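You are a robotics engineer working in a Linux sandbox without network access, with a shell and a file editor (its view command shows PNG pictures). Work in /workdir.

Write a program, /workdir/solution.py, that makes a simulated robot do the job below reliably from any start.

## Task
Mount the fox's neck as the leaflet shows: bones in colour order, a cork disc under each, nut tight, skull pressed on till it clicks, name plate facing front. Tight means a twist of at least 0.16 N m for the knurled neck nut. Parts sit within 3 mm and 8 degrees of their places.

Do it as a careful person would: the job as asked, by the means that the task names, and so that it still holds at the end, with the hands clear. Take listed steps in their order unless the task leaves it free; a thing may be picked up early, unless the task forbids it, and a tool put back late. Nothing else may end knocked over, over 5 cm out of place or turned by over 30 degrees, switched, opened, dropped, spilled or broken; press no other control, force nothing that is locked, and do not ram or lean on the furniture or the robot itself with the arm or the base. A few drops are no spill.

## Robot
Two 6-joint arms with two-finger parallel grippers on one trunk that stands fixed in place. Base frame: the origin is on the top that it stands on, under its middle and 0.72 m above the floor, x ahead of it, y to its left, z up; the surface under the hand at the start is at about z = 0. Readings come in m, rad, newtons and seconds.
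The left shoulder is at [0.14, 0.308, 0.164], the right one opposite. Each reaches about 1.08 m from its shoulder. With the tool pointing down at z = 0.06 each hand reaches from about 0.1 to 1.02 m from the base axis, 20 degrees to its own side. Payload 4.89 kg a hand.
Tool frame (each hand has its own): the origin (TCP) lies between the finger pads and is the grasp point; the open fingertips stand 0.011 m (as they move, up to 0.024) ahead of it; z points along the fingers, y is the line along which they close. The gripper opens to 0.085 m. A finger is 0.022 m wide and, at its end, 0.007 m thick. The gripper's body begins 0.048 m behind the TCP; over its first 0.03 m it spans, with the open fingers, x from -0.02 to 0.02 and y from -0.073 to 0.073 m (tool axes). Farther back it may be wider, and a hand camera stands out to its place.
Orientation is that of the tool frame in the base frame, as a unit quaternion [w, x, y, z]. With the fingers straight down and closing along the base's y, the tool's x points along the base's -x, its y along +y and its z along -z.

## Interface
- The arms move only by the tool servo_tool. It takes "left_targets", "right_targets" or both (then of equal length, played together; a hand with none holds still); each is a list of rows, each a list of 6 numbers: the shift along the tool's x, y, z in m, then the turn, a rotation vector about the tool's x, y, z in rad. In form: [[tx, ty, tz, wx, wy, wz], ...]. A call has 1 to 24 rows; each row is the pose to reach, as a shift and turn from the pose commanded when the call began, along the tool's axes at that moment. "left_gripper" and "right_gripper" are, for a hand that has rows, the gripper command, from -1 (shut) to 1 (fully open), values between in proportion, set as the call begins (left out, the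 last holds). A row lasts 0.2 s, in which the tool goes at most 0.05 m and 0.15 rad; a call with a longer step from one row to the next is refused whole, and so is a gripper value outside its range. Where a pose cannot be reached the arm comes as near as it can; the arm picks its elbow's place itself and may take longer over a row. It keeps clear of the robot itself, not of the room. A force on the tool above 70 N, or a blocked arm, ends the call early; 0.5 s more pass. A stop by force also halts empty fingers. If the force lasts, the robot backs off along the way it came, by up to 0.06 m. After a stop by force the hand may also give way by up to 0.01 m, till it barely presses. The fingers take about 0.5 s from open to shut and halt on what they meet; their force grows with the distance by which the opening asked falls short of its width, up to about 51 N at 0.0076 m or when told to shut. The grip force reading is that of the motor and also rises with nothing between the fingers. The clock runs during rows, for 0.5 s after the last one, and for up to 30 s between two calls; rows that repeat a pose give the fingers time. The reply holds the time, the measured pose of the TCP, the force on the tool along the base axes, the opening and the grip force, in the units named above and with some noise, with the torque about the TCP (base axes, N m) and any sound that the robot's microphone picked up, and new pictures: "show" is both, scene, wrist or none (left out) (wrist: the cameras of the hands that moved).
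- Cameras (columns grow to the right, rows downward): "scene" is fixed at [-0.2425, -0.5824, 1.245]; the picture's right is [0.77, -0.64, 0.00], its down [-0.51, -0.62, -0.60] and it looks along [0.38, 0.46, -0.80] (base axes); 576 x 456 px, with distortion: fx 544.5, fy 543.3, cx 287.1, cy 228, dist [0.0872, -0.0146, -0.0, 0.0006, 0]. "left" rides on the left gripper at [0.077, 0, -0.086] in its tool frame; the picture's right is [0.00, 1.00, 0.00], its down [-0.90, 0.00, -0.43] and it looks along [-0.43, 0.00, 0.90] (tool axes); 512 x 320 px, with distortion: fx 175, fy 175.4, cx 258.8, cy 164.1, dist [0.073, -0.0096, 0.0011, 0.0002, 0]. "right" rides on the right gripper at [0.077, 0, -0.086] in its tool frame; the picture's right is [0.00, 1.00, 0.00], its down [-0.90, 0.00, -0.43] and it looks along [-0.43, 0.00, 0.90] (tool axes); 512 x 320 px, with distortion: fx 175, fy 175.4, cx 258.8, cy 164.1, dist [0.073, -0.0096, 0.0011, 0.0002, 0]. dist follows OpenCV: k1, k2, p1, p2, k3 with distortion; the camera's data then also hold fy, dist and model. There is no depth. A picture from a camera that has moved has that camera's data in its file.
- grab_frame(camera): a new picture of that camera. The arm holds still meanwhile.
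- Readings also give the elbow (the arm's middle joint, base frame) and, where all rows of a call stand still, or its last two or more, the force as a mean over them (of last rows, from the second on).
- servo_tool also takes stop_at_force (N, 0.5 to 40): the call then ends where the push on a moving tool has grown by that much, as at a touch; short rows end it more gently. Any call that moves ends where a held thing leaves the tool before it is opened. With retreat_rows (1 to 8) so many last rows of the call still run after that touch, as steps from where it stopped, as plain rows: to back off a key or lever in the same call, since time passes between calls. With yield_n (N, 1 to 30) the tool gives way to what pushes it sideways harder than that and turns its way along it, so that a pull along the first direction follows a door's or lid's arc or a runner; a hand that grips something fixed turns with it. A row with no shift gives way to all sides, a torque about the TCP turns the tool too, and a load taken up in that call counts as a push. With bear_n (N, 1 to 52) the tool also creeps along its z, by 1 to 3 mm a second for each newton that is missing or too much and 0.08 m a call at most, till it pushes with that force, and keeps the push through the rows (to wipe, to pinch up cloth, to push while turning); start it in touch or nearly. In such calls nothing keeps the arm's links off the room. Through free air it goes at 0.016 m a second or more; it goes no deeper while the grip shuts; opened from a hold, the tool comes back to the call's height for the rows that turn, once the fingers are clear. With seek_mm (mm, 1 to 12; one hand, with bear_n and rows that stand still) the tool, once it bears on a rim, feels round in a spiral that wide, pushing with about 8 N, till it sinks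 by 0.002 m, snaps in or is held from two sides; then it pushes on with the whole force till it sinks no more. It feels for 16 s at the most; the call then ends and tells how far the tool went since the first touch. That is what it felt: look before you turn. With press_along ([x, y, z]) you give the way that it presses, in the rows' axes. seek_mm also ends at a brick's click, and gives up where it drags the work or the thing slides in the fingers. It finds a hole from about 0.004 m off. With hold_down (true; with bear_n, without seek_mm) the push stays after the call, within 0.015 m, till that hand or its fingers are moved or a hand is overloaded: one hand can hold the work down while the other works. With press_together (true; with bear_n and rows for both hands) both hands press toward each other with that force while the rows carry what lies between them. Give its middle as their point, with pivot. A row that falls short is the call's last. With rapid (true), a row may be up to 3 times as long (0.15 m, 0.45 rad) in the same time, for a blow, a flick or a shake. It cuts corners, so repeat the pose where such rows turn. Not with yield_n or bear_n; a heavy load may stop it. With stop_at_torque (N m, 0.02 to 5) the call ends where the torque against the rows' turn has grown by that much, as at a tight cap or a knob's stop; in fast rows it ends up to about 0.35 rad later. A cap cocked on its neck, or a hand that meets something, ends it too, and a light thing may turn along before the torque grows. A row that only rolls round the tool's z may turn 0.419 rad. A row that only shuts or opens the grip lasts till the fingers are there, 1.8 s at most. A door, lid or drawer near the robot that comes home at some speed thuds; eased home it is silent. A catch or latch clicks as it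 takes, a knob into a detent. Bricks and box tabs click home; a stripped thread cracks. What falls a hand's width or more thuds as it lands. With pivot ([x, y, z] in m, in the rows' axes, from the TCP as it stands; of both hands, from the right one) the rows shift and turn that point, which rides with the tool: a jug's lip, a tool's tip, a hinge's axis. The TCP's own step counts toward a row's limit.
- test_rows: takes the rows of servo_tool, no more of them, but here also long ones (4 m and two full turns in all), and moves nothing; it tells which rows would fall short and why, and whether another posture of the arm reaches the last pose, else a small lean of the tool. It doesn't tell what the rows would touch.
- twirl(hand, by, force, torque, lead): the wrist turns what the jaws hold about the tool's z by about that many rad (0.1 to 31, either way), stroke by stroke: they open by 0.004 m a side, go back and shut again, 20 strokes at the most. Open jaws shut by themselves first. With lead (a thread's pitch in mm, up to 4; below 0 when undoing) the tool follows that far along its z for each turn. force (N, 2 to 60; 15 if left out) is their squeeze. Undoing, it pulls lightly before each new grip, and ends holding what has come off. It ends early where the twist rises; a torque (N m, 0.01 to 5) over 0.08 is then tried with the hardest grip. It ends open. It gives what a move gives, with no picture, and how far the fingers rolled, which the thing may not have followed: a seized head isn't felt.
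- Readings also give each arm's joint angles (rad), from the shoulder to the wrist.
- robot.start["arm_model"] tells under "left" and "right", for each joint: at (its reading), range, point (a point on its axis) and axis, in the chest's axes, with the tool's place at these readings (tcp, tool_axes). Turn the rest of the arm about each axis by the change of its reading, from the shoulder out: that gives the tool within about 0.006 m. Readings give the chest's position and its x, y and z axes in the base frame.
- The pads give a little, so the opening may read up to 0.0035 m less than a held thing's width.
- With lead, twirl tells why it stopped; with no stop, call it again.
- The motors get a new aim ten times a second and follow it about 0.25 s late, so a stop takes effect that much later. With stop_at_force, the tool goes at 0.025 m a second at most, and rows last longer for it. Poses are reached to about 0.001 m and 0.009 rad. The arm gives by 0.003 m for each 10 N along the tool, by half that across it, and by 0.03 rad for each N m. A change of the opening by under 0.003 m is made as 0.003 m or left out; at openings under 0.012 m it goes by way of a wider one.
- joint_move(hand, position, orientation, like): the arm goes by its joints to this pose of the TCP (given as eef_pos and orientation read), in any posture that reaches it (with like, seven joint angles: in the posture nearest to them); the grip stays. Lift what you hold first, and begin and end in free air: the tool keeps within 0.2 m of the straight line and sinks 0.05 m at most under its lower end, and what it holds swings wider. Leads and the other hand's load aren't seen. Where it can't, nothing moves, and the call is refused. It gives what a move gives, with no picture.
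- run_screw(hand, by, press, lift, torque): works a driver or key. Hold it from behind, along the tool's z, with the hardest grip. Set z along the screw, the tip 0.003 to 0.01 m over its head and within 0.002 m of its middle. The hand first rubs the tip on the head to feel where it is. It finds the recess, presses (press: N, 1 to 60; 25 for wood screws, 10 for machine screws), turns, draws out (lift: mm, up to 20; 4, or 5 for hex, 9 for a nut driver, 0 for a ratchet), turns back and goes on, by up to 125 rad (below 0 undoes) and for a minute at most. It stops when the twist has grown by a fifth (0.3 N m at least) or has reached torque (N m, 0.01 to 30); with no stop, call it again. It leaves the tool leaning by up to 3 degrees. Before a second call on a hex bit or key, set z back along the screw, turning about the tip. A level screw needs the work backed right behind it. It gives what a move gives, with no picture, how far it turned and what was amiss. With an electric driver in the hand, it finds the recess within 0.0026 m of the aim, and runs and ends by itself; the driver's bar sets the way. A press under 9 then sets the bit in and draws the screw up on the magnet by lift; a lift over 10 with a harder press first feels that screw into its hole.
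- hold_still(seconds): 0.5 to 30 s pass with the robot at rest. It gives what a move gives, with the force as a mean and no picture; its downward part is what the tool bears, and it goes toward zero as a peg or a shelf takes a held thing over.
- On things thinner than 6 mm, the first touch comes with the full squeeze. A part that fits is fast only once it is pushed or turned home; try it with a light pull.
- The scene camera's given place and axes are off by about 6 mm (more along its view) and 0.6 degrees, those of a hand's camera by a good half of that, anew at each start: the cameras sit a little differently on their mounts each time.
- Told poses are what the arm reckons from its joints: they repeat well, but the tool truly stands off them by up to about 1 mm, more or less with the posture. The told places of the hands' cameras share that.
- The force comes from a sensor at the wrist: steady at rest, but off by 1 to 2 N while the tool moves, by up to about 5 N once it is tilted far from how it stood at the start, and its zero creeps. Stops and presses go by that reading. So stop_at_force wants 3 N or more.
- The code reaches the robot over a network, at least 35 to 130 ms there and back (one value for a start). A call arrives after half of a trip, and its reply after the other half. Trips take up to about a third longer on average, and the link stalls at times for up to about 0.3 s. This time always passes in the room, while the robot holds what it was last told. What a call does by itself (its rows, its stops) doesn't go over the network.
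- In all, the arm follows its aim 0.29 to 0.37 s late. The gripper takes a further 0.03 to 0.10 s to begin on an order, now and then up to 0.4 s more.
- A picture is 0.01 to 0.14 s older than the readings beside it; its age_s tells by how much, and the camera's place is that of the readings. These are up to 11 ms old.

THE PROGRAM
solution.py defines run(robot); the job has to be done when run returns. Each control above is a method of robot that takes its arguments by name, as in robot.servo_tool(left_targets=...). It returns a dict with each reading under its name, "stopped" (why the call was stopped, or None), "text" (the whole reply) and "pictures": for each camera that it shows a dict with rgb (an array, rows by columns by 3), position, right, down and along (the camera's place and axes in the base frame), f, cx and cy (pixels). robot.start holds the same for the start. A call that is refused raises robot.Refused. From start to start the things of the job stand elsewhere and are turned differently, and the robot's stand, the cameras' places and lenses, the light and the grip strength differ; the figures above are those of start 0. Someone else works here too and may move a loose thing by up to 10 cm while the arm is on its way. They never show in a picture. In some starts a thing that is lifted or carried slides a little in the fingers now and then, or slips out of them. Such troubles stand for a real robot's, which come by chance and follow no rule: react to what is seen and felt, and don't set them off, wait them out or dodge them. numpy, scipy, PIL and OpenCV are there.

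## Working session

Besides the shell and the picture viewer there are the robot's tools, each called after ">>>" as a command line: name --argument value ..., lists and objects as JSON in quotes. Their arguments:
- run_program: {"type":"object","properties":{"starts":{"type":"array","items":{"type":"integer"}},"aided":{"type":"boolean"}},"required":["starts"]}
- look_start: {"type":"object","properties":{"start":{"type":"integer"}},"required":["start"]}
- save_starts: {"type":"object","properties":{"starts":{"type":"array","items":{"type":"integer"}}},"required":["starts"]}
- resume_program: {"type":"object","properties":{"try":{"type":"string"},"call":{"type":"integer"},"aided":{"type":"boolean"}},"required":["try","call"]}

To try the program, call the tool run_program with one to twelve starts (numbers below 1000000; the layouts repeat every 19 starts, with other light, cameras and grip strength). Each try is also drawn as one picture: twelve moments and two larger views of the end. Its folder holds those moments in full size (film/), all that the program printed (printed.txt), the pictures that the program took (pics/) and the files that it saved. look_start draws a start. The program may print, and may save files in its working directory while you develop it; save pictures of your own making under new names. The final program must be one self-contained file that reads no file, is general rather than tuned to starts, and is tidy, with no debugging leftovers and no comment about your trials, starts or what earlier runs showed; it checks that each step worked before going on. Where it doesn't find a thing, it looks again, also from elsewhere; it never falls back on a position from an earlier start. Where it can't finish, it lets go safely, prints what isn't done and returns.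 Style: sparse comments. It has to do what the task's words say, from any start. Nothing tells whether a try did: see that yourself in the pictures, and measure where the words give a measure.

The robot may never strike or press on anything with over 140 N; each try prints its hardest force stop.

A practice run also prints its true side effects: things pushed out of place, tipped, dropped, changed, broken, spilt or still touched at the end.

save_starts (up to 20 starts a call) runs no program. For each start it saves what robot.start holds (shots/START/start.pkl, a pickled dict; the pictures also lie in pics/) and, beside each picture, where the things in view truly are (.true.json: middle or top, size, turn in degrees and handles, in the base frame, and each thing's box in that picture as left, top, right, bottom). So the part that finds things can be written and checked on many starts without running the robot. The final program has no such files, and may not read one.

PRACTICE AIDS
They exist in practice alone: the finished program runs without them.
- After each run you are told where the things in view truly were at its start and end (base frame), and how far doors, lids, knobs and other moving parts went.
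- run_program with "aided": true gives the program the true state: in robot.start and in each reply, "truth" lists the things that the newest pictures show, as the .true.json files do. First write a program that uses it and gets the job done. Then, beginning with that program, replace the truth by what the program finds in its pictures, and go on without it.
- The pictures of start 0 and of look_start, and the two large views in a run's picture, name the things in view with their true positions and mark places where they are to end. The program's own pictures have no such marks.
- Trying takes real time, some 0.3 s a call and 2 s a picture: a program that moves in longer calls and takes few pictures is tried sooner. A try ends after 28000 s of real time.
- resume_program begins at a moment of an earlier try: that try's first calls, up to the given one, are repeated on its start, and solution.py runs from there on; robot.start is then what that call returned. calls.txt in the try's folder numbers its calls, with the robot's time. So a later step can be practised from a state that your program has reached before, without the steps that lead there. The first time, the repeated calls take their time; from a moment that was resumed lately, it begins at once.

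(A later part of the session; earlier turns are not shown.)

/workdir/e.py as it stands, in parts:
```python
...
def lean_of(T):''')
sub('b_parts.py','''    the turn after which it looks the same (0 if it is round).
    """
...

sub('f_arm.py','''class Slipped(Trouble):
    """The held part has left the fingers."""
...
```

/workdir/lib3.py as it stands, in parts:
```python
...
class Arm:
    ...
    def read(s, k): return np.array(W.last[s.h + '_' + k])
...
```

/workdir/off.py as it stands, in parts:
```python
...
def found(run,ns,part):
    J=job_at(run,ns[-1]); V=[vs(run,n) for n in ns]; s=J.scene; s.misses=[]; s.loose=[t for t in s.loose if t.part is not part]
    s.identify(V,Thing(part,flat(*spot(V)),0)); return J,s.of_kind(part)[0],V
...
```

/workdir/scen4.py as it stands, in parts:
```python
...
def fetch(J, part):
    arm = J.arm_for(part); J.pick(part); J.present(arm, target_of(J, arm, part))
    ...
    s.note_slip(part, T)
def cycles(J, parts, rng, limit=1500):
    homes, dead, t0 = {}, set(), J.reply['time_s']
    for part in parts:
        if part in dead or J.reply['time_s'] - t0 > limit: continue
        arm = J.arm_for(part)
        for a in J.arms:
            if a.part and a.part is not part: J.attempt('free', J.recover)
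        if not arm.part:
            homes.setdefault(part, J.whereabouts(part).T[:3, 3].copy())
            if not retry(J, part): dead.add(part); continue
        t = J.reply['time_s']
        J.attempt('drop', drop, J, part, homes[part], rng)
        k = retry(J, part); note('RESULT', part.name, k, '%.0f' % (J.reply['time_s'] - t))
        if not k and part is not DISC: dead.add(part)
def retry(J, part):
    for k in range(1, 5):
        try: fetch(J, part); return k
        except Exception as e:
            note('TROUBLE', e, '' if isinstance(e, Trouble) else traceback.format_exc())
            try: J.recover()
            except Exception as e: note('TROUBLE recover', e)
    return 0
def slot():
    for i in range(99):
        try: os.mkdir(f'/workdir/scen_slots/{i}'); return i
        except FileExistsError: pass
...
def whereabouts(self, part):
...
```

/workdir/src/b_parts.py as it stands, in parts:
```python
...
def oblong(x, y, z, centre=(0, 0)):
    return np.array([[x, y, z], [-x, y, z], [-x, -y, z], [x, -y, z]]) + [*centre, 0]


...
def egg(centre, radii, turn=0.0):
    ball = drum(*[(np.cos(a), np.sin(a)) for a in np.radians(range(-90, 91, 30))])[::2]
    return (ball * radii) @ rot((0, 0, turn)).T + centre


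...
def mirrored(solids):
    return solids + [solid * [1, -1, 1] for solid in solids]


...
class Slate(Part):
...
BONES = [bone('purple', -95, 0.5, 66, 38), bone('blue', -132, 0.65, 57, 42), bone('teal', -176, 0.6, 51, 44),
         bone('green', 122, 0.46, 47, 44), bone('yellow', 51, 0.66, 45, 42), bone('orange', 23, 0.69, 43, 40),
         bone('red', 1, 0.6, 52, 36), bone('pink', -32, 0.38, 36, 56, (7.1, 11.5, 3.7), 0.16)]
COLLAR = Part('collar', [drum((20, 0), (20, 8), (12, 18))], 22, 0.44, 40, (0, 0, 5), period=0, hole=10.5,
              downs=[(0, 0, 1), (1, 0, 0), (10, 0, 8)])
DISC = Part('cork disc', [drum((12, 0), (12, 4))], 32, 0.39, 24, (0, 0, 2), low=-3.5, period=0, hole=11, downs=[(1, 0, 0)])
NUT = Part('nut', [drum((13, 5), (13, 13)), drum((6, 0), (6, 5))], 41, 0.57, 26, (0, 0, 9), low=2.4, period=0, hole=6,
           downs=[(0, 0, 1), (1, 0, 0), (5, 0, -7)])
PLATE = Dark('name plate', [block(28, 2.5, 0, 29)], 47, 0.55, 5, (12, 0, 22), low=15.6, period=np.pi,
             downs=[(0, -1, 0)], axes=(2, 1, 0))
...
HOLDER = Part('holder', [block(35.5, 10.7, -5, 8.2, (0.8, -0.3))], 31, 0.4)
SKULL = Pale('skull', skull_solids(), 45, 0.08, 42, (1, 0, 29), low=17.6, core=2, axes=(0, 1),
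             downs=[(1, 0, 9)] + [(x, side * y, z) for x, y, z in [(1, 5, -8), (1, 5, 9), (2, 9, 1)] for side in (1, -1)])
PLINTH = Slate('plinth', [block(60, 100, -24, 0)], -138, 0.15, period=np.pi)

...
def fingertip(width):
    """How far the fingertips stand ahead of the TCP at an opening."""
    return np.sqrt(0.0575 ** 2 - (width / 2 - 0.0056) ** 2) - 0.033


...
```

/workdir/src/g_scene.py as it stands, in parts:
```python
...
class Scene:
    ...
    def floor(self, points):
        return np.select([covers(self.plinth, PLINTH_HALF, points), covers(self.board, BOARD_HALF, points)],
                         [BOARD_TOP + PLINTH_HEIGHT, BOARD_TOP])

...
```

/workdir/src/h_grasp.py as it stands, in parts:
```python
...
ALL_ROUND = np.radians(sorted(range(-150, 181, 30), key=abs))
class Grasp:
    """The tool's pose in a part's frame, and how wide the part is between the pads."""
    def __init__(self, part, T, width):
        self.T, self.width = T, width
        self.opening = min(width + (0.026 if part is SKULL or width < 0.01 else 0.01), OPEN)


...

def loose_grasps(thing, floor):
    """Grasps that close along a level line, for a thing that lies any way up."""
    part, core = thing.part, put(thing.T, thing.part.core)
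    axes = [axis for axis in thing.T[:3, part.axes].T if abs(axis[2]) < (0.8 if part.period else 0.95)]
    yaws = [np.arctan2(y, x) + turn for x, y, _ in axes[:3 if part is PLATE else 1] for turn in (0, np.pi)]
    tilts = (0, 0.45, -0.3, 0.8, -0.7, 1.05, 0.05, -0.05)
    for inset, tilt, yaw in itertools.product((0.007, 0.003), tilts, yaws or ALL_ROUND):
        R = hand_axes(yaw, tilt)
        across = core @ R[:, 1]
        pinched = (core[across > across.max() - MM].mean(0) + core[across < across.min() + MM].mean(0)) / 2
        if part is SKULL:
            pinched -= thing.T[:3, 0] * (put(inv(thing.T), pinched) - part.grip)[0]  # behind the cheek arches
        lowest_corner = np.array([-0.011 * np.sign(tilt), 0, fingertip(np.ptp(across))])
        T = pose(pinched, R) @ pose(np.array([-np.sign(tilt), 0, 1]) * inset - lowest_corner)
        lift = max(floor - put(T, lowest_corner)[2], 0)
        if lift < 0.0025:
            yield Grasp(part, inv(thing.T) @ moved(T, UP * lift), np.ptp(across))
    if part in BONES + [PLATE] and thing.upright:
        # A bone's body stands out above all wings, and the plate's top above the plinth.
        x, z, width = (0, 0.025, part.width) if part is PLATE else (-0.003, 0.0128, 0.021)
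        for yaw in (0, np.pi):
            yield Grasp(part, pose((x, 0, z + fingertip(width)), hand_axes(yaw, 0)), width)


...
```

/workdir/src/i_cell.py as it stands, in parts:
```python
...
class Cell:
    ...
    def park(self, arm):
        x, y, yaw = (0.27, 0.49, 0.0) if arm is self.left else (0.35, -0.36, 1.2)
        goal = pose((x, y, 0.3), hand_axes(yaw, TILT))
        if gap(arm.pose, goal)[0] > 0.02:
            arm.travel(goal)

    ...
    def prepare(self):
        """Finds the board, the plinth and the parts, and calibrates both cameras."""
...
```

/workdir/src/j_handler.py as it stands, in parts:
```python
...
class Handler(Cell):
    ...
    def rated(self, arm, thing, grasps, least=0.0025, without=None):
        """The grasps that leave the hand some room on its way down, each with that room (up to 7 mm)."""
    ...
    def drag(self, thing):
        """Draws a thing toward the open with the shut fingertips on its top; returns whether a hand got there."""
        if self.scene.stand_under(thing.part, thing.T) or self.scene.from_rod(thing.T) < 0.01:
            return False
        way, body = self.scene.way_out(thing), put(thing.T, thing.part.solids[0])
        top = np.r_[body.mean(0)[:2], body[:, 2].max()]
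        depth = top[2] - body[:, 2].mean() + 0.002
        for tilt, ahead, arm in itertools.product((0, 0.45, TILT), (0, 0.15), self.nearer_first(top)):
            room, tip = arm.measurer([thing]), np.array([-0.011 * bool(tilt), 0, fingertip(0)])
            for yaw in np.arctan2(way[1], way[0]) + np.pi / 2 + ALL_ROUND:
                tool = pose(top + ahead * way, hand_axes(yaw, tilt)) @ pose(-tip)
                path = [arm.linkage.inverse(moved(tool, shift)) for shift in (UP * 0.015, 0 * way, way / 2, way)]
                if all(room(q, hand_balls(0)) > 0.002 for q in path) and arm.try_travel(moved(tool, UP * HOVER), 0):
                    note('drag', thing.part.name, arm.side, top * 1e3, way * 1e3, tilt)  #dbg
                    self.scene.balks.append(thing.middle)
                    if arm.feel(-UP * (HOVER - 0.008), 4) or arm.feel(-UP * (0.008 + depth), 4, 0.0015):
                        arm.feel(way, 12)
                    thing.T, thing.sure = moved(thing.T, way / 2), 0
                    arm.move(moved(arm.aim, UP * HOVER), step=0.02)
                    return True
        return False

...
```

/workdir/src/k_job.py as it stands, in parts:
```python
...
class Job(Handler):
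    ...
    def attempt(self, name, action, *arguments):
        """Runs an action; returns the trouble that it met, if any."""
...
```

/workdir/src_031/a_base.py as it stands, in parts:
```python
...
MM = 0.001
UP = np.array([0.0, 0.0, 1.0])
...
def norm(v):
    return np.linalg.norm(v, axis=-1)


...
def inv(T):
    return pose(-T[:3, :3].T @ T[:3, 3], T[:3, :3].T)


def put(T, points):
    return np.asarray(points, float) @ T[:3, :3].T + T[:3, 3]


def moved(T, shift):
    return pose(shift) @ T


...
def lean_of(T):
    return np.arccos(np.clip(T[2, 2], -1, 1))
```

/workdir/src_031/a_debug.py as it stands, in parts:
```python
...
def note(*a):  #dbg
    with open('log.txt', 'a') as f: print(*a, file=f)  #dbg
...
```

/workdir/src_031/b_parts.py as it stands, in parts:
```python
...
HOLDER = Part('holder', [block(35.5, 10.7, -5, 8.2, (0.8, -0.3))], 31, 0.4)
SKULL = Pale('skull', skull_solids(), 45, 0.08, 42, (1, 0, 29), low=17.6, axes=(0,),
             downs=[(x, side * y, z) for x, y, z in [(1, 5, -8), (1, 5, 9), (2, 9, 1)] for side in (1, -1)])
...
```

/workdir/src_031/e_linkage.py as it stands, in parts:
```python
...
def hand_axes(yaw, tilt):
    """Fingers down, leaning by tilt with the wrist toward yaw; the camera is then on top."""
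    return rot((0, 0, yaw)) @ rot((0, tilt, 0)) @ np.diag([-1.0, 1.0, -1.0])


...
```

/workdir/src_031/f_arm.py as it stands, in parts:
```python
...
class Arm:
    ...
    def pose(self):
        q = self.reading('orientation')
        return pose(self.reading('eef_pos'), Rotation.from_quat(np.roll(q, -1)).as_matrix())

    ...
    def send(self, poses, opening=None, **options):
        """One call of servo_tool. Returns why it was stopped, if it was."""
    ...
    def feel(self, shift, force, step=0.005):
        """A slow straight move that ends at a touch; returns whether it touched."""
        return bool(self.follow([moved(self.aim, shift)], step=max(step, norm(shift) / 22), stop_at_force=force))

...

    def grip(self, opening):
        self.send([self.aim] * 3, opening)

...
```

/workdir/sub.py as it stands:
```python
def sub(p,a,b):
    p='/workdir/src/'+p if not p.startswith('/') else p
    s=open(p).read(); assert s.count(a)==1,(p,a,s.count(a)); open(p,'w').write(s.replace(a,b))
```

```bash
cd /workdir && python3 - <<'E'
from sub import sub
sub('j_handler.py','''                        arm.feel(way, 12)
''','''                        arm.wipe(way, 5)
''')
sub('f_arm.py','''    def grip(self, opening):''','''    def wipe(self, shift, force):
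        self.send([moved(self.aim, share * shift) for share in np.clip(np.linspace(-0.4, 1, 12), 0, 1)],
                  bear_n=force, press_along=(-self.aim[2, :3]).tolist())

    def grip(self, opening):''')
sub('b_parts.py','''PLINTH = Slate(''','''SNOUT = np.concatenate([egg((84, 0, 23.9), (0, 9.3, 7.5))] + mirrored([egg((84, 5.6, 11), (0, 3.7, 3.7))])) * MM
PLINTH = Slate(''')
s=open('src/h_grasp.py').read()
a=s.index('def loose_grasps('); b=s.index('    if part in BONES + [PLATE] and thing.upright')
s=s[:a]+'''def pinch(points, R, inset):
    """The tool's pose and the width for taking a convex shape at its widest, with the pads reaching past it by inset."""
    across, lean = points @ R[:, 1], np.sign(R[2, 0].round(3))
    pinched = (points[across > across.max() - MM].mean(0) + points[across < across.min() + MM].mean(0)) / 2
    return pose(pinched, R) @ pose((lean * (0.011 - inset), 0, inset - fingertip(np.ptp(across)))), np.ptp(across)


def loose_grasps(thing, floor):
    """Grasps that close along a level line, for a thing that lies any way up."""
    part = thing.part
    axes = [axis for axis in thing.T[:3, part.axes].T if abs(axis[2]) < (0.8 if part.period else 0.95)]
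    yaws = [np.arctan2(y, x) + turn for x, y, _ in axes[:3 if part is PLATE else 1] for turn in (0, np.pi)]
    tilts = (0, 0.45, -0.3, 0.8, -0.7, 1.05, 0.05, -0.05)
    for inset, tilt, yaw in itertools.product((0.007, 0.003), tilts, yaws or ALL_ROUND):
        T, width = pinch(put(thing.T, SNOUT if part is SKULL else part.core), hand_axes(yaw, tilt), inset)
        lift = max(floor - put(T, oblong(0.011, 0, fingertip(width)))[:, 2].min(), 0)
        over_cheeks = part is SKULL and T[:3, 2] @ thing.T[:3, 0] > 0.35
        if lift < 0.0025 and not over_cheeks:
            yield Grasp(part, inv(thing.T) @ moved(T, UP * lift), width)
'''+s[b:]
open('src/h_grasp.py','w').write(s)
sub('h_grasp.py','0.026 if part is SKULL or width < 0.01','0.026 if part is SKULL or width < 0.01')
sub('b_parts.py','low=17.6, core=2, axes','low=17.6, axes')
s=open('scen4.py').read()
s=s.replace('''def retry(J, part):
    for k in range(1, 5):
        try: fetch(J, part); return k
''','''class Late(BaseException): pass
_look = Arm.look
def look(self):
    if self.cell.reply['time_s'] > getattr(self.cell, 'until', 1e9): raise Late()
    return _look(self)
Arm.look = look
def retry(J, part):
    J.until = J.reply['time_s'] + 520
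    for k in range(1, 6):
        try: fetch(J, part); return k
        except Late: note('TROUBLE late'); J.until = 1e9; J.attempt('free', J.recover); return 0
''')
s=s.replace("def cycles(J, parts, rng, limit=1500):","def cycles(J, parts, rng, limit=1100):")
s=s.replace("            homes.setdefault(","            J.until = 1e9; homes.setdefault(")
open('scen4.py','w').write(s)
E
cat > scen6.py <<'E'
def drag_test(J, part):
    J.until = 1e9; t = J.whereabouts(part); [J.park(a) for a in J.arms]; m = t.middle
    if J.drag(t): note('RESULT dragged', '%.0f' % (norm(J.whereabouts(part).middle - m) * 1e3), part.name[:4])
def run(robot):
    n = slot(); J = Job(robot); J.one_disc = True; J.prepare(); note('SCENARIO', n); rng = np.random.default_rng(n)
    if n == 0: return cycles(J, [SKULL] * 6, rng)
    for part in (BONES[2], COLLAR, NUT): J.attempt('d', drag_test, J, part)
    for part in (PLATE, DISC):
        J.until = 1e9; h = J.whereabouts(part).T[:3, 3].copy()
        if retry(J, part): J.attempt('drop', drop, J, part, h, rng); J.attempt('d', drag_test, J, part)
    cycles(J, [SKULL] * 4, rng, 500)
E
rm -rf scen_slots; mkdir scen_slots; chmod 777 scen_slots; ./build.sh "scen4.py scen6.py"; python3 - <<'E' 2>&1 | head
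from off import *
for run,ns,part in [('032_start117',[10,11,12,13,14],SKULL),('032_start117',[30,31,32,33,34],SKULL),('031_start116',[159,160,161],PLATE)]:
    J,t,V=found(run,ns,part)
    G=list(loose_grasps(t,J.scene.floor(t.middle))); print(run[-3:],part.name,'%.2f lean %.0f'%(t.sure,np.degrees(lean_of(t.T))),len(G),[len(list(J.rated(a,t,G,0.002))) for a in J.arms],G[0].width)
E
```

```text
2195 solution.py
117 skull 0.50 lean 174 22 [21, 12] 0.019434765167413326
117 skull 0.62 lean 150 22 [22, 20] 0.023721226277400753
116 name plate 0.84 lean 90 32 [2, 0] 0.05599999999999998
```

```bash
cd /workdir && ls && cat build.sh && ls scen_slots && wc -l src/*.py && cat scen6.py
```

```text
body.py
build.sh
chk.sh
crop.py
dev.py
dev2.py
dev3.py
e.py
ev.sh
fing.py
geo.py
geofit.py
kin.py
l2.sh
layouts.py
lg.sh
lib0.py
lib1.py
lib2.py
lib3.py
mkres.py
mock.py
o1.txt
o2.txt
o3.txt
o4.txt
off.py
pic.py
pics
refcal.pkl
refcal.py
refcal2.pkl
res.json
res.sh
runs
scen1.py
scen2.py
scen3.py
scen4.py
scen5.py
scen6.py
scen_lib.py
scen_slots
shots
show.py
skullfit.py
solution.py
src
src_016
src_024
src_025
src_027
src_030
src_031
src_mid
st.py
start0
sub.py
sum22.py
t.py
t10.py
t11.py
t12.py
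t13.py
t14.py
t15.py
t16.py
t17.py
t18.py
t19.py
t2.py
t20.py
t21.py
t22.py
t23.py
t24.py
t25.py
t26.py
t27.py
t28.py
t29.py
t3.py
t30.py
t4.py
t5.py
t6.py
t7.py
t8.py
t9.py
v
#!/bin/bash
cd /workdir
if [ "$1" = final ]; then cat src/*.py | grep -v '#dbg' > solution.py; else cat src/*.py $1 > solution.py; fi
python3 -c "import ast;ast.parse(open('solution.py').read())" && wc -l solution.py
    92 src/a_base.py
    20 src/a_debug.py
   210 src/b_parts.py
   179 src/c_view.py
   267 src/d_sight.py
   170 src/e_linkage.py
   217 src/f_arm.py
   243 src/g_scene.py
    61 src/h_grasp.py
   140 src/i_cell.py
   201 src/j_handler.py
   309 src/k_job.py
  2109 total
def drag_test(J, part):
    J.until = 1e9; t = J.whereabouts(part); [J.park(a) for a in J.arms]; m = t.middle
    if J.drag(t): note('RESULT dragged', '%.0f' % (norm(J.whereabouts(part).middle - m) * 1e3), part.name[:4])
def run(robot):
    n = slot(); J = Job(robot); J.one_disc = True; J.prepare(); note('SCENARIO', n); rng = np.random.default_rng(n)
    if n == 0: return cycles(J, [SKULL] * 6, rng)
    for part in (BONES[2], COLLAR, NUT): J.attempt('d', drag_test, J, part)
    for part in (PLATE, DISC):
        J.until = 1e9; h = J.whereabouts(part).T[:3, 3].copy()
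        if retry(J, part): J.attempt('drop', drop, J, part, h, rng); J.attempt('d', drag_test, J, part)
    cycles(J, [SKULL] * 4, rng, 500)
```

>>> run_program --starts '[120,121]' --aided true

```text
start 120: the program ran to its end; ended at 964 s after 308 calls; force stops 0; side effects: none; picture: runs/034_start120/film.png
truly, at the start (base frame, m): slate plinth middle [0.29, 0.11, 0.126], turned -90.0 degrees; wooden collar middle [0.415, 0.084, 0.018], turned 4.0 degrees; cork disc middle [0.22, 0.275, 0.02], turned -90.0 degrees; purple neck bone middle [0.367, -0.401, 0.018], turned -90.0 degrees; cork disc middle [0.22, 0.335, 0.02], turned -90.0 degrees; blue neck bone middle [0.31, -0.293, 0.018], turned -93.0 degrees; cork disc middle [0.22, 0.395, 0.02], turned -90.0 degrees; teal neck bone middle [0.443, -0.305, 0.018], turned -90.0 degrees; cork disc middle [0.28, 0.275, 0.02], turned -90.0 degrees; green neck bone middle [0.215, -0.303, 0.018], turned -90.0 degrees; cork disc middle [0.28, 0.335, 0.02], turned -90.0 degrees; yellow neck bone middle [0.367, -0.302, 0.018], turned -90.0 degrees; cork disc middle [0.28, 0.395, 0.02], turned -90.0 degrees; orange neck bone middle [0.215, -0.389, 0.018], turned -90.0 degrees; cork disc middle [0.34, 0.275, 0.02], turned -90.0 degrees; red neck bone middle [0.215, -0.206, 0.018], turned -90.0 degrees
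truly, at the end (base frame, m): slate plinth middle [0.29, 0.11, 0.126], turned -90.0 degrees; wooden collar middle [0.417, 0.083, 0.018], turned 4.0 degrees; purple neck bone middle [0.367, -0.401, 0.018], turned -90.0 degrees; blue neck bone middle [0.31, -0.293, 0.018], turned -93.0 degrees; teal neck bone middle [0.442, -0.306, 0.018], turned -88.0 degrees; green neck bone middle [0.215, -0.303, 0.018], turned -90.0 degrees; yellow neck bone middle [0.367, -0.302, 0.018], turned -90.0 degrees; orange neck bone middle [0.215, -0.389, 0.018], turned -90.0 degrees; cork disc middle [0.34, 0.275, 0.02], turned -90.0 degrees; red neck bone middle [0.215, -0.206, 0.018], turned -90.0 degrees; cork disc middle [0.312, 0.216, 0.02], turned -45.0 degrees; pink neck bone middle [0.291, -0.386, 0.018], turned -90.0 degrees; fox name plate middle [0.2, 0.055, 0.018], turned 44.0 degrees; knurled neck nut middle [0.44, 0.0, 0.016], turned -90.0 degrees; vixen skull middle [0.406, 0.138, 0.035], turned -121.0 degrees; fox neck board middle [0.33, 0.0, 0.013], turned -90.0 degrees

start 121: the program ran to its end; ended at 510 s after 167 calls; force stops 0; side effects: none; picture: runs/034_start121/film.png
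truly, at the start (base frame, m): slate plinth middle [0.29, 0.11, 0.126], turned -90.0 degrees; wooden collar middle [0.393, 0.328, 0.018], turned 103.0 degrees; cork disc middle [0.22, 0.275, 0.02], turned -90.0 degrees; purple neck bone middle [0.367, -0.401, 0.018], turned -90.0 degrees; cork disc middle [0.22, 0.335, 0.02], turned -90.0 degrees; blue neck bone middle [0.291, -0.308, 0.018], turned -90.0 degrees; cork disc middle [0.22, 0.395, 0.02], turned -90.0 degrees; teal neck bone middle [0.443, -0.305, 0.018], turned -90.0 degrees; cork disc middle [0.28, 0.275, 0.02], turned -90.0 degrees; green neck bone middle [0.215, -0.303, 0.018], turned -90.0 degrees; cork disc middle [0.28, 0.335, 0.02], turned -90.0 degrees; yellow neck bone middle [0.367, -0.302, 0.018], turned -90.0 degrees; cork disc middle [0.28, 0.395, 0.02], turned -90.0 degrees; orange neck bone middle [0.215, -0.389, 0.018], turned -90.0 degrees; cork disc middle [0.34, 0.275, 0.02], turned -90.0 degrees; red neck bone middle [0.215, -0.206, 0.018], turned -90.0 degrees
truly, at the end (base frame, m): slate plinth middle [0.29, 0.11, 0.126], turned -90.0 degrees; wooden collar middle [0.393, 0.328, 0.018], turned 103.0 degrees; purple neck bone middle [0.367, -0.401, 0.018], turned -90.0 degrees; cork disc middle [0.22, 0.335, 0.02], turned -90.0 degrees; blue neck bone middle [0.291, -0.308, 0.018], turned -90.0 degrees; cork disc middle [0.22, 0.395, 0.02], turned -90.0 degrees; teal neck bone middle [0.443, -0.305, 0.018], turned -90.0 degrees; cork disc middle [0.28, 0.275, 0.02], turned -90.0 degrees; green neck bone middle [0.215, -0.303, 0.018], turned -90.0 degrees; cork disc middle [0.28, 0.335, 0.02], turned -90.0 degrees; yellow neck bone middle [0.367, -0.302, 0.018], turned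 -90.0 degrees; cork disc middle [0.28, 0.395, 0.02], turned -90.0 degrees; orange neck bone middle [0.215, -0.389, 0.018], turned -90.0 degrees; cork disc middle [0.34, 0.275, 0.02], turned -90.0 degrees; red neck bone middle [0.215, -0.206, 0.018], turned -90.0 degrees; cork disc middle [0.34, 0.335, 0.02], turned -90.0 degrees
```

```bash
cd /workdir && cat src/a_base.py src/a_debug.py src/b_parts.py scen_lib.py scen4.py res.sh ev.sh chk.sh
```

```text
"""Mounts the fox's neck: collar, name plate, eight discs and bones, nut, skull."""
import copy
import itertools

import cv2
import numpy as np
from scipy.spatial.transform import Rotation

MM = 0.001
UP = np.array([0.0, 0.0, 1.0])


class Trouble(Exception):
    """A step did not work out; it may be tried again."""


class Missed(Trouble):
    """The plinth may not be where it was measured."""


def rot(v):
    return cv2.Rodrigues(np.array(v, float))[0]


def rotvec(R):
    v = np.array([R[2, 1] - R[1, 2], R[0, 2] - R[2, 0], R[1, 0] - R[0, 1]]) / 2
    if np.trace(R) < -0.9:
        return cv2.Rodrigues(np.ascontiguousarray(R))[0].ravel()
    return v / np.sinc(np.arctan2(norm(v), (np.trace(R) - 1) / 2) / np.pi)


def norm(v):
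    return np.linalg.norm(v, axis=-1)


def wrap(a):
    return (a + np.pi) % (2 * np.pi) - np.pi


def pose(p=(0, 0, 0), R=np.eye(3)):
    T = np.eye(4)
    T[:3, :3], T[:3, 3] = R, p
    return T


def flat(x, y, z, yaw=0.0):
    return pose((x, y, z), rot((0, 0, yaw)))


def inv(T):
    return pose(-T[:3, :3].T @ T[:3, 3], T[:3, :3].T)


def put(T, points):
    return np.asarray(points, float) @ T[:3, :3].T + T[:3, 3]


def moved(T, shift):
    return pose(shift) @ T


def nudged(T, d, about=np.zeros(3)):
    """T shifted by d[:3] and turned by d[3:] about a point, all in its own axes."""
    return T @ pose(about + d[:3], rot(d[3:6])) @ pose(-about)


def blend(A, B, share):
    return pose(A[:3, 3] + share * (B[:3, 3] - A[:3, 3]),
                A[:3, :3] @ rot(share * rotvec(A[:3, :3].T @ B[:3, :3])))


def gap(A, B):
    """Distance and angle between two poses."""
    return norm(A[:3, 3] - B[:3, 3]), norm(rotvec(A[:3, :3].T @ B[:3, :3]))


def covers(T, half, points):
    """Whether points lie over a rectangle."""
    return (np.abs(put(inv(T), points)[..., :2]) < half).all(-1)


def yaw_of(T):
    return np.arctan2(T[1, 0], T[0, 0])


def level_frame(T, point):
    """The level frame at a point of a posed thing."""
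    return flat(*put(T, point), yaw_of(T))


def lean_of(T):
    return np.arccos(np.clip(T[2, 2], -1, 1))
import pickle, time, traceback  #dbg
np.set_printoptions(precision=1, suppress=True, linewidth=200)  #dbg
LOG = []  #dbg
def note(*a):  #dbg
    with open('log.txt', 'a') as f: print(*a, file=f)  #dbg
def keep_view(arm, frame):  #dbg
    LOG.append(0); last = {k: v for k, v in arm.cell.reply.items() if k not in ('pictures', 'arm_model')}  #dbg
    state = dict(mount=arm.mount, colour=arm.board_colour, part=arm.part and arm.part.name, in_hand=arm.in_hand, plinth=arm.plinth)  #dbg
    s = arm.cell.scene; state['scene'] = dict(board=s.board, plinth=s.plinth, **{k: [(t.part.name, t.T, t.sure) for t in getattr(s, k)] for k in ('loose', 'stands', 'mounted', 'misses')})  #dbg
    pickle.dump(dict(pic=frame['pictures'][arm.side], hand=arm.side, last=last, truth=frame.get('truth'), **state), open('v%03d.pkl' % len(LOG), 'wb'))  #dbg
    note('   view v%03d' % len(LOG))  #dbg
def trace(arm, poses, options):  #dbg
    o = arm.cell.reply; T = arm.pose  #dbg
    extra = [l[:230] for l in o['text'].split('\n') if not l.startswith(('left', 'right', 'chest', 'time_s'))]  #dbg
    opt = {k: v for k, v in options.items() if 'targets' not in k and 'gripper' not in k}  #dbg
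    note('%6.1f' % o['time_s'], arm.side[0], len(poses), 'P' if arm.part else 'T', (arm.part_pose if arm.part else T)[:3, 3] * 1e3, 'e', (T[:3, 3] - poses[-1][:3, 3]) * 1e3 if poses else '', 'F', arm.force, 'w %.1f' % (arm.reading('gripper_width') * 1e3), *opt.values(), *extra)  #dbg
def keep_state(job, number):  #dbg
    if job.scene.plinth is None: return  #dbg
    pack = lambda things: [(t.part.name, t.T) for t in things]; s = job.scene  #dbg
    pickle.dump(dict(board=s.board, plinth=s.plinth, loose=pack(s.loose), stands=pack(s.stands), mounted=pack(s.mounted), time=job.reply['time_s'], arms=[dict(mount=a.mount, board_colour=a.board_colour, plinth=a.plinth, aim=a.aim, opening=a.opening) for a in job.arms]), open('state%02d.pkl' % number, 'wb'))  #dbg


# Shapes of the things, as unions of convex solids.

def ring(radius, z, count=24):
    a = np.arange(count) * 2 * np.pi / count
    return np.c_[radius * np.cos(a), radius * np.sin(a), np.full(count, z)]


def drum(*sections):
    return np.concatenate([ring(radius, z) for radius, z in sections])


def oblong(x, y, z, centre=(0, 0)):
    return np.array([[x, y, z], [-x, y, z], [-x, -y, z], [x, -y, z]]) + [*centre, 0]


def block(x, y, z0, z1, centre=(0, 0)):
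    return np.r_[oblong(x, y, z0, centre), oblong(x, y, z1, centre)]


def egg(centre, radii, turn=0.0):
    ball = drum(*[(np.cos(a), np.sin(a)) for a in np.radians(range(-90, 91, 30))])[::2]
    return (ball * radii) @ rot((0, 0, turn)).T + centre


def tubes(path, radius):
    return [np.r_[egg(a, radius), egg(b, radius)] for a, b in zip(path, path[1:])]


def mirrored(solids):
    return solids + [solid * [1, -1, 1] for solid in solids]


class Part:
    """A kind of thing. Its sizes are given in mm, from the lower end of its hole.

    grip is the point between the pads, low the height of the fingers' lowest point, and period
    the turn after which it looks the same (0 if it is round). Once dropped, it may rest with any
    of downs pointing down; its first few solids, the core, are then pinched across one of axes.
    """

    def __init__(self, name, solids, hue, saturation, width=0, grip=(0, 0, 0), low=1.2, period=2 * np.pi, hole=0,
                 downs=(), core=1, axes=(2,)):
        self.name, self.hue, self.saturation, self.period = name, np.radians(hue), saturation, period
        self.width, self.grip, self.low, self.hole = width * MM, np.array(grip) * MM, low * MM, hole * MM
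        self.set_solids([solid * MM for solid in solids])
        self.core, self.axes = np.concatenate(self.solids[:core]), axes
        self.rests = [np.eye(4)] + [self.resting(rot((0, np.arctan2(np.hypot(x, y), -z), 0)) @ rot((0, 0, -np.arctan2(y, x))))
                                    for x, y, z in downs]

    def set_solids(self, solids):
        self.solids, self.points = solids, np.concatenate(solids)
        self.height = self.points[:, 2].max()
        self.radius = norm(self.points[:, :2]).max()

    def resting(self, R):
        """Its pose when it is turned by R and rests on the ground, over the origin."""
        return pose(-np.r_[(R @ self.grip)[:2], (self.points @ R[2]).min()], R)

    def lying(self, rest):
        """This kind of thing in a resting pose, as a kind of its own."""
        other = copy.copy(self)
        other.set_solids([put(rest, solid) for solid in self.solids])
        other.grip = put(rest, self.grip)
        if abs(rest[2, 2]) < 0.99:
            other.period, other.hole = 2 * np.pi, 0
        return other

    def likeness(self, view):
        """How much each pixel looks like this thing, up to 1."""
        hue = np.clip(2 - np.abs(wrap(view.hue - self.hue)) / (0.12 if 0.2 < self.hue < 1 else 0.2), 0, 1)
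        strong = np.clip((view.saturation / self.saturation - 0.37) / 0.28, 0, 1)
        return hue * strong * np.clip((view.rgb.max(2) / view.level - 0.2) / 0.15, 0, 1)

    def evidence(self, view):
        """A function that tells how much of its colour this thing would cover at a pose."""
        gain = (np.clip(self.likeness(view), 0, 1) - 0.4) * view.free
        return lambda T: gain[view.silhouette(T, self.solids) > 0].sum()

    def contrast(self, view):
        """An image that is high on this thing and falls off evenly across its outline."""
        c = chroma(view.rgb) * np.exp(-1j * self.hue)
        return np.maximum(c.real - np.abs(c.imag), 0).astype(np.float32)

    def colour_fit(self, rgb):
        hue = wrap(np.angle(chroma(rgb)) - self.hue) / (0.19 if 0.2 < self.hue < 1 else 0.3)
        saturation = np.log((1.001 - rgb.min() / rgb.max()) / self.saturation) / 0.38
        return 1 / (1 + hue ** 4 + saturation ** 4)


class Pale(Part):
    """Lighter than the board where it is lit, and a little warmer."""

    def likeness(self, view):
        light = np.clip(np.log(view.rgb.min(2) / view.level + 0.01) / 0.55, -0.4, 1)
        warm = np.interp(view.saturation * np.cos(view.hue - self.hue), (-0.06, 0.08, 0.2, 0.3), (-0.6, 0.8, 0.8, -0.5))
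        return np.clip(light + warm, -0.5, 1.6)

    def contrast(self, view):
        return view.rgb.min(2)

    def colour_fit(self, rgb):
        return 1 / (1 + ((1 - rgb.min() / rgb.max()) / 0.3) ** 4)


class Dark(Part):
    """Black, with a label in the given colour."""

    def label(self, view):
        glaring = (view.raw[..., 0] > 0.9) & (np.abs(view.hue - 1.1) < 0.3)
        return np.maximum(super().likeness(view), glaring)

    def likeness(self, view):
        green = np.maximum(view.rgb[..., 1] - view.rgb[..., 0], 0)
        dark = np.clip((0.6 - (view.rgb.max(2) + green) / view.level) / 0.35, 0, 1 - 0.6 * view.shade)
        return np.maximum(super().likeness(view), dark)

    def evidence(self, view):
        body, gain = super().evidence(view), (2 * self.label(view) - 1) * view.free
        return lambda T: body(T) + gain[view.label_area(T)].sum()

    def contrast(self, view):
        return -view.rgb[..., 2] - 0.5 * view.rgb[..., 0]

    def colour_fit(self, rgb):
        return float(rgb.min() > 0.7 * rgb.max() or rgb[0] > rgb[1] > rgb[2])


class Slate(Part):
    def likeness(self, view):
        return np.clip(view.saturation * np.cos(view.hue - self.hue) / self.saturation, -0.3, 1.5)

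    def contrast(self, view):
        return np.clip(cv2.GaussianBlur(self.likeness(view), (0, 0), 1), 0, 1).astype(np.float32)

    def colour_fit(self, rgb):
        return 1.0


def chroma(rgb):
    """A colour as a complex number whose angle is its hue."""
    return rgb @ (np.array([2, -1, -1]) / 6 ** 0.5 + np.array([0, 1j, -1j]) / 2 ** 0.5)


def bone(colour, hue, saturation, length, width, wing=(4.3, 9.0, 3.7), sweep=0.11):
    body = drum((9.6, 0), (10.4, 1.1), (10.4, 15.9), (9.6, 17))
    spine = egg(((length + 5.5) / 2, 0, 8.5), ((length - 26.5) / 2, 2.1, 4.6))
    side = [egg((-1.2, width / 2 - 0.3 - wing[1], 8.5), wing, sweep), egg((12.7, 8.35, 8.5), (3.5, 2.6, 6.5))]
    side += tubes([(4, 8, 8.5), (12, 8.3, 8.5), (17.3, 5.2, 8.5), (20.1, 0, 8.5)], 2.2)
    return Part(colour + ' bone', [body, spine] + mirrored(side), hue, saturation, width, (-2, 0, 8.5), hole=7.8,
                downs=[(-0.87, 0.5, 0)], core=None, axes=(0, 1))


def skull_solids():
    cuts = [ring(1, 0, 16)[:, [2, 0, 1]] * (0, y, z) + (x, 0, middle) for x, y, middle, z
            in [(22, 18.5, 30, 15.5), (43, 13.5, 30.5, 13), (62, 10.8, 26, 9.5), (103, 7, 22, 5.3), (111.5, 5, 20, 3)]]
    arch = [(12.8, 21.7, 22.3), (24.3, 34.2, 23.8), (38.6, 34.4, 23.2), (54.3, 27.6, 23.1), (65.2, 12.5, 22.8)]
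    jaw = [(13, 16.5, 17), (23, 14.5, 9), (68, 7, 9.5), (101, 3, 13)]
    return ([egg((10.6, 0, 28.9), (26.6, 21.6, 16.6)), drum((6, 0), (6, 14)), np.concatenate(cuts[:3]),
             np.concatenate(cuts[2:])] + mirrored(tubes(arch, 2.5) + tubes(jaw, 3.7)))


BONES = [bone('purple', -95, 0.5, 66, 38), bone('blue', -132, 0.65, 57, 42), bone('teal', -176, 0.6, 51, 44),
         bone('green', 122, 0.46, 47, 44), bone('yellow', 51, 0.66, 45, 42), bone('orange', 23, 0.69, 43, 40),
         bone('red', 1, 0.6, 52, 36), bone('pink', -32, 0.38, 36, 56, (7.1, 11.5, 3.7), 0.16)]
COLLAR = Part('collar', [drum((20, 0), (20, 8), (12, 18))], 22, 0.44, 40, (0, 0, 5), period=0, hole=10.5,
              downs=[(0, 0, 1), (1, 0, 0), (10, 0, 8)])
DISC = Part('cork disc', [drum((12, 0), (12, 4))], 32, 0.39, 24, (0, 0, 2), low=-3.5, period=0, hole=11, downs=[(1, 0, 0)])
NUT = Part('nut', [drum((13, 5), (13, 13)), drum((6, 0), (6, 5))], 41, 0.57, 26, (0, 0, 9), low=2.4, period=0, hole=6,
           downs=[(0, 0, 1), (1, 0, 0), (5, 0, -7)])
PLATE = Dark('name plate', [block(28, 2.5, 0, 29)], 47, 0.55, 5, (12, 0, 22), low=15.6, period=np.pi,
             downs=[(0, -1, 0)], axes=(2, 1, 0))
PLATE_TOP = Dark('name plate', [block(28, 2.5, 9, 29)], 47, 0.55, period=np.pi)
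LABEL = np.array([(x, 2.5, z) for x in (-25, 25) for z in (12, 27)]) * MM
HOLDER = Part('holder', [block(35.5, 10.7, -5, 8.2, (0.8, -0.3))], 31, 0.4)
SKULL = Pale('skull', skull_solids(), 45, 0.08, 42, (1, 0, 29), low=17.6, axes=(0, 1),
             downs=[(1, 0, 9)] + [(x, side * y, z) for x, y, z in [(1, 5, -8), (1, 5, 9), (2, 9, 1)] for side in (1, -1)])
SNOUT = np.concatenate([egg((84, 0, 23.9), (0, 9.3, 7.5))] + mirrored([egg((84, 5.6, 11), (0, 3.7, 3.7))])) * MM
PLINTH = Slate('plinth', [block(60, 100, -24, 0)], -138, 0.15, period=np.pi)

BOARD_HALF = np.array([0.16, 0.45])
BOARD_TOP = 0.009
PLINTH_HALF = np.array([0.06, 0.1])
PLINTH_HEIGHT = 0.024
# What a thing waits on: how high it holds the thing above the board, and its shape.
STANDS = {DISC: (0.009, [block(0.009, 0.009, -0.009, 0), block(0.004, 0.004, 0, 0.012)]),
          PLATE: (0.005, HOLDER.solids), SKULL: (0.003, [block(0.042, 0.02, -0.003, 0.012, (0.06, 0))])}
# On the plinth, from the middle of its top; its front is toward -x.
ROD_FOOT = np.array([0.010, -0.030, 0.0])
ROD_LENGTH = 0.209
SQUARE_LENGTH = 0.1815
THREAD_PITCH = 0.001
SOCKET_DEPTH = 0.011
SLOT_FLOOR = np.array([-0.044, 0.0, -0.009])
SLOT_FRAME = oblong(0.0075, 0.0345, 0, SLOT_FLOOR[:2])
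SLOT_MOUTH = oblong(0.0029, 0.02875, 0, SLOT_FLOOR[:2])


def fingertip(width):
    """How far the fingertips stand ahead of the TCP at an opening."""
    return np.sqrt(0.0575 ** 2 - (width / 2 - 0.0056) ** 2) - 0.033


def hand_solids(width):
    end, y = fingertip(width), width / 2
    return [block(0.02, 0.04, -0.08, -0.055)] + mirrored([
        block(0.0105, 0.0035, end - 0.0375, end - 0.0005, (0, y + 0.0035)),
        np.r_[oblong(0.0075, 0.006, end - 0.006, (0, y + 0.008)), oblong(0.01, 0.008, end - 0.036, (0, y + 0.01))],
        np.r_[oblong(0.016, 0.016, end - 0.042, (0, y + 0.019)), oblong(0.018, 0.025, -0.085, (0, 0.034))]])


class Proxy:
    def __init__(self, robot, n):
        self.robot = robot
        self.start = dict(pickle.load(open(f'/workdir/shots/{n}/start.pkl', 'rb')), **{k: v for k, v in robot.start.items() if k != 'arm_model'})
    def __getattr__(self, k): return getattr(self.robot, k)
def restore(robot, n, path):
    J = Job(Proxy(robot, n)); d = pickle.load(open('/workdir/runs/' + path, 'rb')); s = J.scene
    s.board, s.plinth = d['board'], d['plinth']; P = {p.name: p for p in STEPS}
    for k in ('loose', 'stands', 'mounted'): setattr(s, k, [Thing(P[a], T) for a, T in d[k]])
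    for a, x in zip(J.arms, d['arms']): a.mount, a.board_colour, a.plinth = x['mount'], x['board_colour'], x['plinth']
    return J
def side_view(J):
    for x, y, z, yaw, tilt in [(x, 0.03, z, yaw, t) for t, z in ((1.5, 0.27), (1.35, 0.29), (1.2, 0.32), (1.0, 0.36)) for x in (0.15, 0.13, 0.18) for yaw in (0, -0.3, -0.6)]:
        if J.right.try_travel(J.scene.plinth @ flat(*ROD_FOOT) @ camera_at((x, y, z), yaw, tilt), OPEN):
            note('side', x, y, z, yaw, tilt); return True
def tq(arm): note('      torque', arm.reading('wrist_torque') * 1e3, 'grip', arm.reading('grip_force'))
def restore_view(robot, layout, run, n):
    J = Job(Proxy(robot, layout)); ld = lambda k: pickle.load(open(f'/workdir/runs/{run}/v{k:03d}.pkl', 'rb')); d = ld(n)['scene']; s = J.scene
    s.board, s.plinth = d['board'], d['plinth']; P = {p.name: p for p in STEPS}
    for k in ('loose', 'stands', 'mounted', 'misses'): setattr(s, k, [Thing(P[a], T, u) for a, T, u in d[k]])
    for a in J.arms:
        x = next(v for v in map(ld, [k for k in [*range(n, n + 40), *range(n, 0, -1)] if os.path.exists(f'/workdir/runs/{run}/v{k:03d}.pkl')]) if v['hand'] == a.side)
        a.mount, a.board_colour, a.plinth = x['mount'], x['colour'], x['plinth'] if x['plinth'] is not None else s.plinth; a.opening = min(float(a.reading('gripper_width')), OPEN)
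    return J


import os
def target_of(J, arm, part):
    if part is PLATE: return arm.plinth @ moved(J.scene.seat(PLATE), (-0.03, 0, 0.031))
    yaw = np.pi if part is NUT else np.pi / 2 if part is SKULL else J.rod_yaw(arm) - np.pi
    return moved(arm.plinth @ J.over_rod(yaw), UP * 0.035)
def fetch(J, part):
    arm = J.arm_for(part); J.pick(part); J.present(arm, target_of(J, arm, part))
def drop(J, part, home, rng):
    arm = J.arm_for(part); T0 = target_of(J, arm, part); s = J.scene; near = rng.random() < 0.6
    for _ in range(3000):
        u = rng.random(); p = home + u * (T0[:3, 3] - home) + rng.normal(0, 0.025 if part is not PLATE else 0.05, 3)
        edge = covers(s.plinth, PLINTH_HALF + 0.02, p) and (part is SKULL or not covers(s.plinth, PLINTH_HALF - 0.008, p))
        p[2] = rng.uniform(0.07, 0.14) if part is PLATE else rng.uniform(0.08, 0.26)
        if near and not edge or not covers(s.board, BOARD_HALF - 0.015, p): continue
        goal = pose(p, rot((0, 0, rng.normal(0, 0.4))) @ T0[:3, :3]) @ inv(arm.in_hand)
        if arm.measurer()(arm.linkage.inverse(goal), arm.balls()) > 0.02 and arm.try_travel(goal): break
    closed, arm.part = arm.opening, None; T = arm.part_pose; d = np.r_[rng.normal(0, 0.003, 2), 0.004]
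    note('DROP', part.name, T[:3, 3] * 1e3)
    arm.send([moved(arm.aim, d * k) for k in (1, 2, 3)], min(arm.grasp.width + 0.008, OPEN)); arm.send([arm.aim] * 2, closed)
    s.note_slip(part, T)
def cycles(J, parts, rng, limit=1100):
    homes, dead, t0 = {}, set(), J.reply['time_s']
    for part in parts:
        if part in dead or J.reply['time_s'] - t0 > limit: continue
        arm = J.arm_for(part)
        for a in J.arms:
            if a.part and a.part is not part: J.attempt('free', J.recover)
        if not arm.part:
            J.until = 1e9; homes.setdefault(part, J.whereabouts(part).T[:3, 3].copy())
            if not retry(J, part): dead.add(part); continue
        t = J.reply['time_s']
        J.attempt('drop', drop, J, part, homes[part], rng)
        k = retry(J, part); note('RESULT', part.name, k, '%.0f' % (J.reply['time_s'] - t))
        if not k and part is not DISC: dead.add(part)
class Late(BaseException): pass
_look = Arm.look
def look(self):
    if self.cell.reply['time_s'] > getattr(self.cell, 'until', 1e9): raise Late()
    return _look(self)
Arm.look = look
def retry(J, part):
    J.until = J.reply['time_s'] + 520
    for k in range(1, 6):
        try: fetch(J, part); return k
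        except Late: note('TROUBLE late'); J.until = 1e9; J.attempt('free', J.recover); return 0
        except Exception as e:
            note('TROUBLE', e, '' if isinstance(e, Trouble) else traceback.format_exc())
            try: J.recover()
            except Exception as e: note('TROUBLE recover', e)
    return 0
def slot():
    for i in range(99):
        try: os.mkdir(f'/workdir/scen_slots/{i}'); return i
        except FileExistsError: pass
_where = Cell.whereabouts
def whereabouts(self, part):
    s = self.scene
    if part is not DISC or not getattr(self, 'one_disc', False): return _where(self, part)
    for _ in range(6):
        off = [t for t in s.of_kind(DISC) if not s.stand_under(DISC, t.T)]
        if not off and not s.missing(DISC): return _where(self, part)
        if not off:
            real = s.of_kind; s.of_kind = lambda p: [t for t in real(p) if p is not DISC or not s.stand_under(DISC, t.T)]
            try: self.hunt(DISC)
            finally: del s.of_kind
        elif off[0].sure: return off[0]
        else: self.examine(off[0])
    raise Trouble('disc not made out')
Cell.whereabouts = whereabouts
PLANS = [[PLATE] * 8 + BONES[:4], [PLATE] * 8 + BONES[4:], [COLLAR] * 6 + [PLATE] * 4, [DISC] * 12, [b for b in BONES[:4] for _ in range(3)], [b for b in BONES[4:] for _ in range(3)], [NUT] * 9 + [DISC] * 4, [SKULL] * 6 + [NUT] * 4]
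def run(robot):
    n = slot(); J = Job(robot); J.one_disc = True; J.prepare(); note('SCENARIO', n)
    cycles(J, PLANS[n % len(PLANS)], np.random.default_rng(n + int(abs(robot.start['right_eef_pos'][0]) * 1e4)))
#!/bin/bash
for r in runs/$1_start*; do f=$r/log.txt
echo "${r##*start} $(grep SCENARIO $f | cut -c10-): $(grep '^RESULT' $f | sed -e 's/RESULT //; s/ bone//; s/name //; s/cork //' | awk '{printf "%s%s/%s ", ($1==p?"":$1" "), $2,$3; p=$1}')"
grep TROUBLE $f | cut -c9-75 | sort | uniq -c | sed -e 's/^ */    /'
done
#!/bin/bash
# ev.sh run nth_drop lines
grep -v '^ *[0-9.]* [lr] ' runs/$1/log.txt | grep -v 'settle\|detour\|^plinth' | awk -v n=$2 '/^DROP/{k++} k>=n' | python3 -c "
import sys,re
out=[];v=[]
for l in sys.stdin:
    l=l.rstrip()
    if l.startswith('   view'): v.append(l[-3:].lstrip('0')); continue
    if l.startswith('identify'): l='id '+str(sorted(eval(l[l.index('['):]))[::-1][:2])
    if l.startswith('leads'): l=re.sub(r'array|\.\d?(?=[ ,\]])|[() ]','',l)[:75]
    out.append((('v'+v[0]+'+%d '%len(v)) if v else '')+re.sub(r' +',' ',l)[:110]); v=[]
print('\n'.join(out[:$3]))"
#!/bin/bash
for r in runs/$1_start*; do f=$r/log.txt
echo "${r##*start}: snap $(grep -c 'heard.*snap' $f) thud $(grep -c 'heard.*thud' $f) crack $(grep -c 'crack' $f) short $(grep -c SHORT $f) ready $(grep -c 'lay ready' $f) | $(grep '^twist' $f | cut -d' ' -f2- | tr '\n' '>') $(grep '^touch' $f | cut -d' ' -f2 | tr '\n' ' ')| click $(grep 'heard.*snap' $f | sed -e 's/.*\([PT]\) \[.*F \[\([^]]*\)\].*/\1 \2/' | awk '{print $1,$NF}') | $(grep TROUBLE $f | cut -c9-50 | uniq | head -4 | tr '\n' ';')"
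done
```

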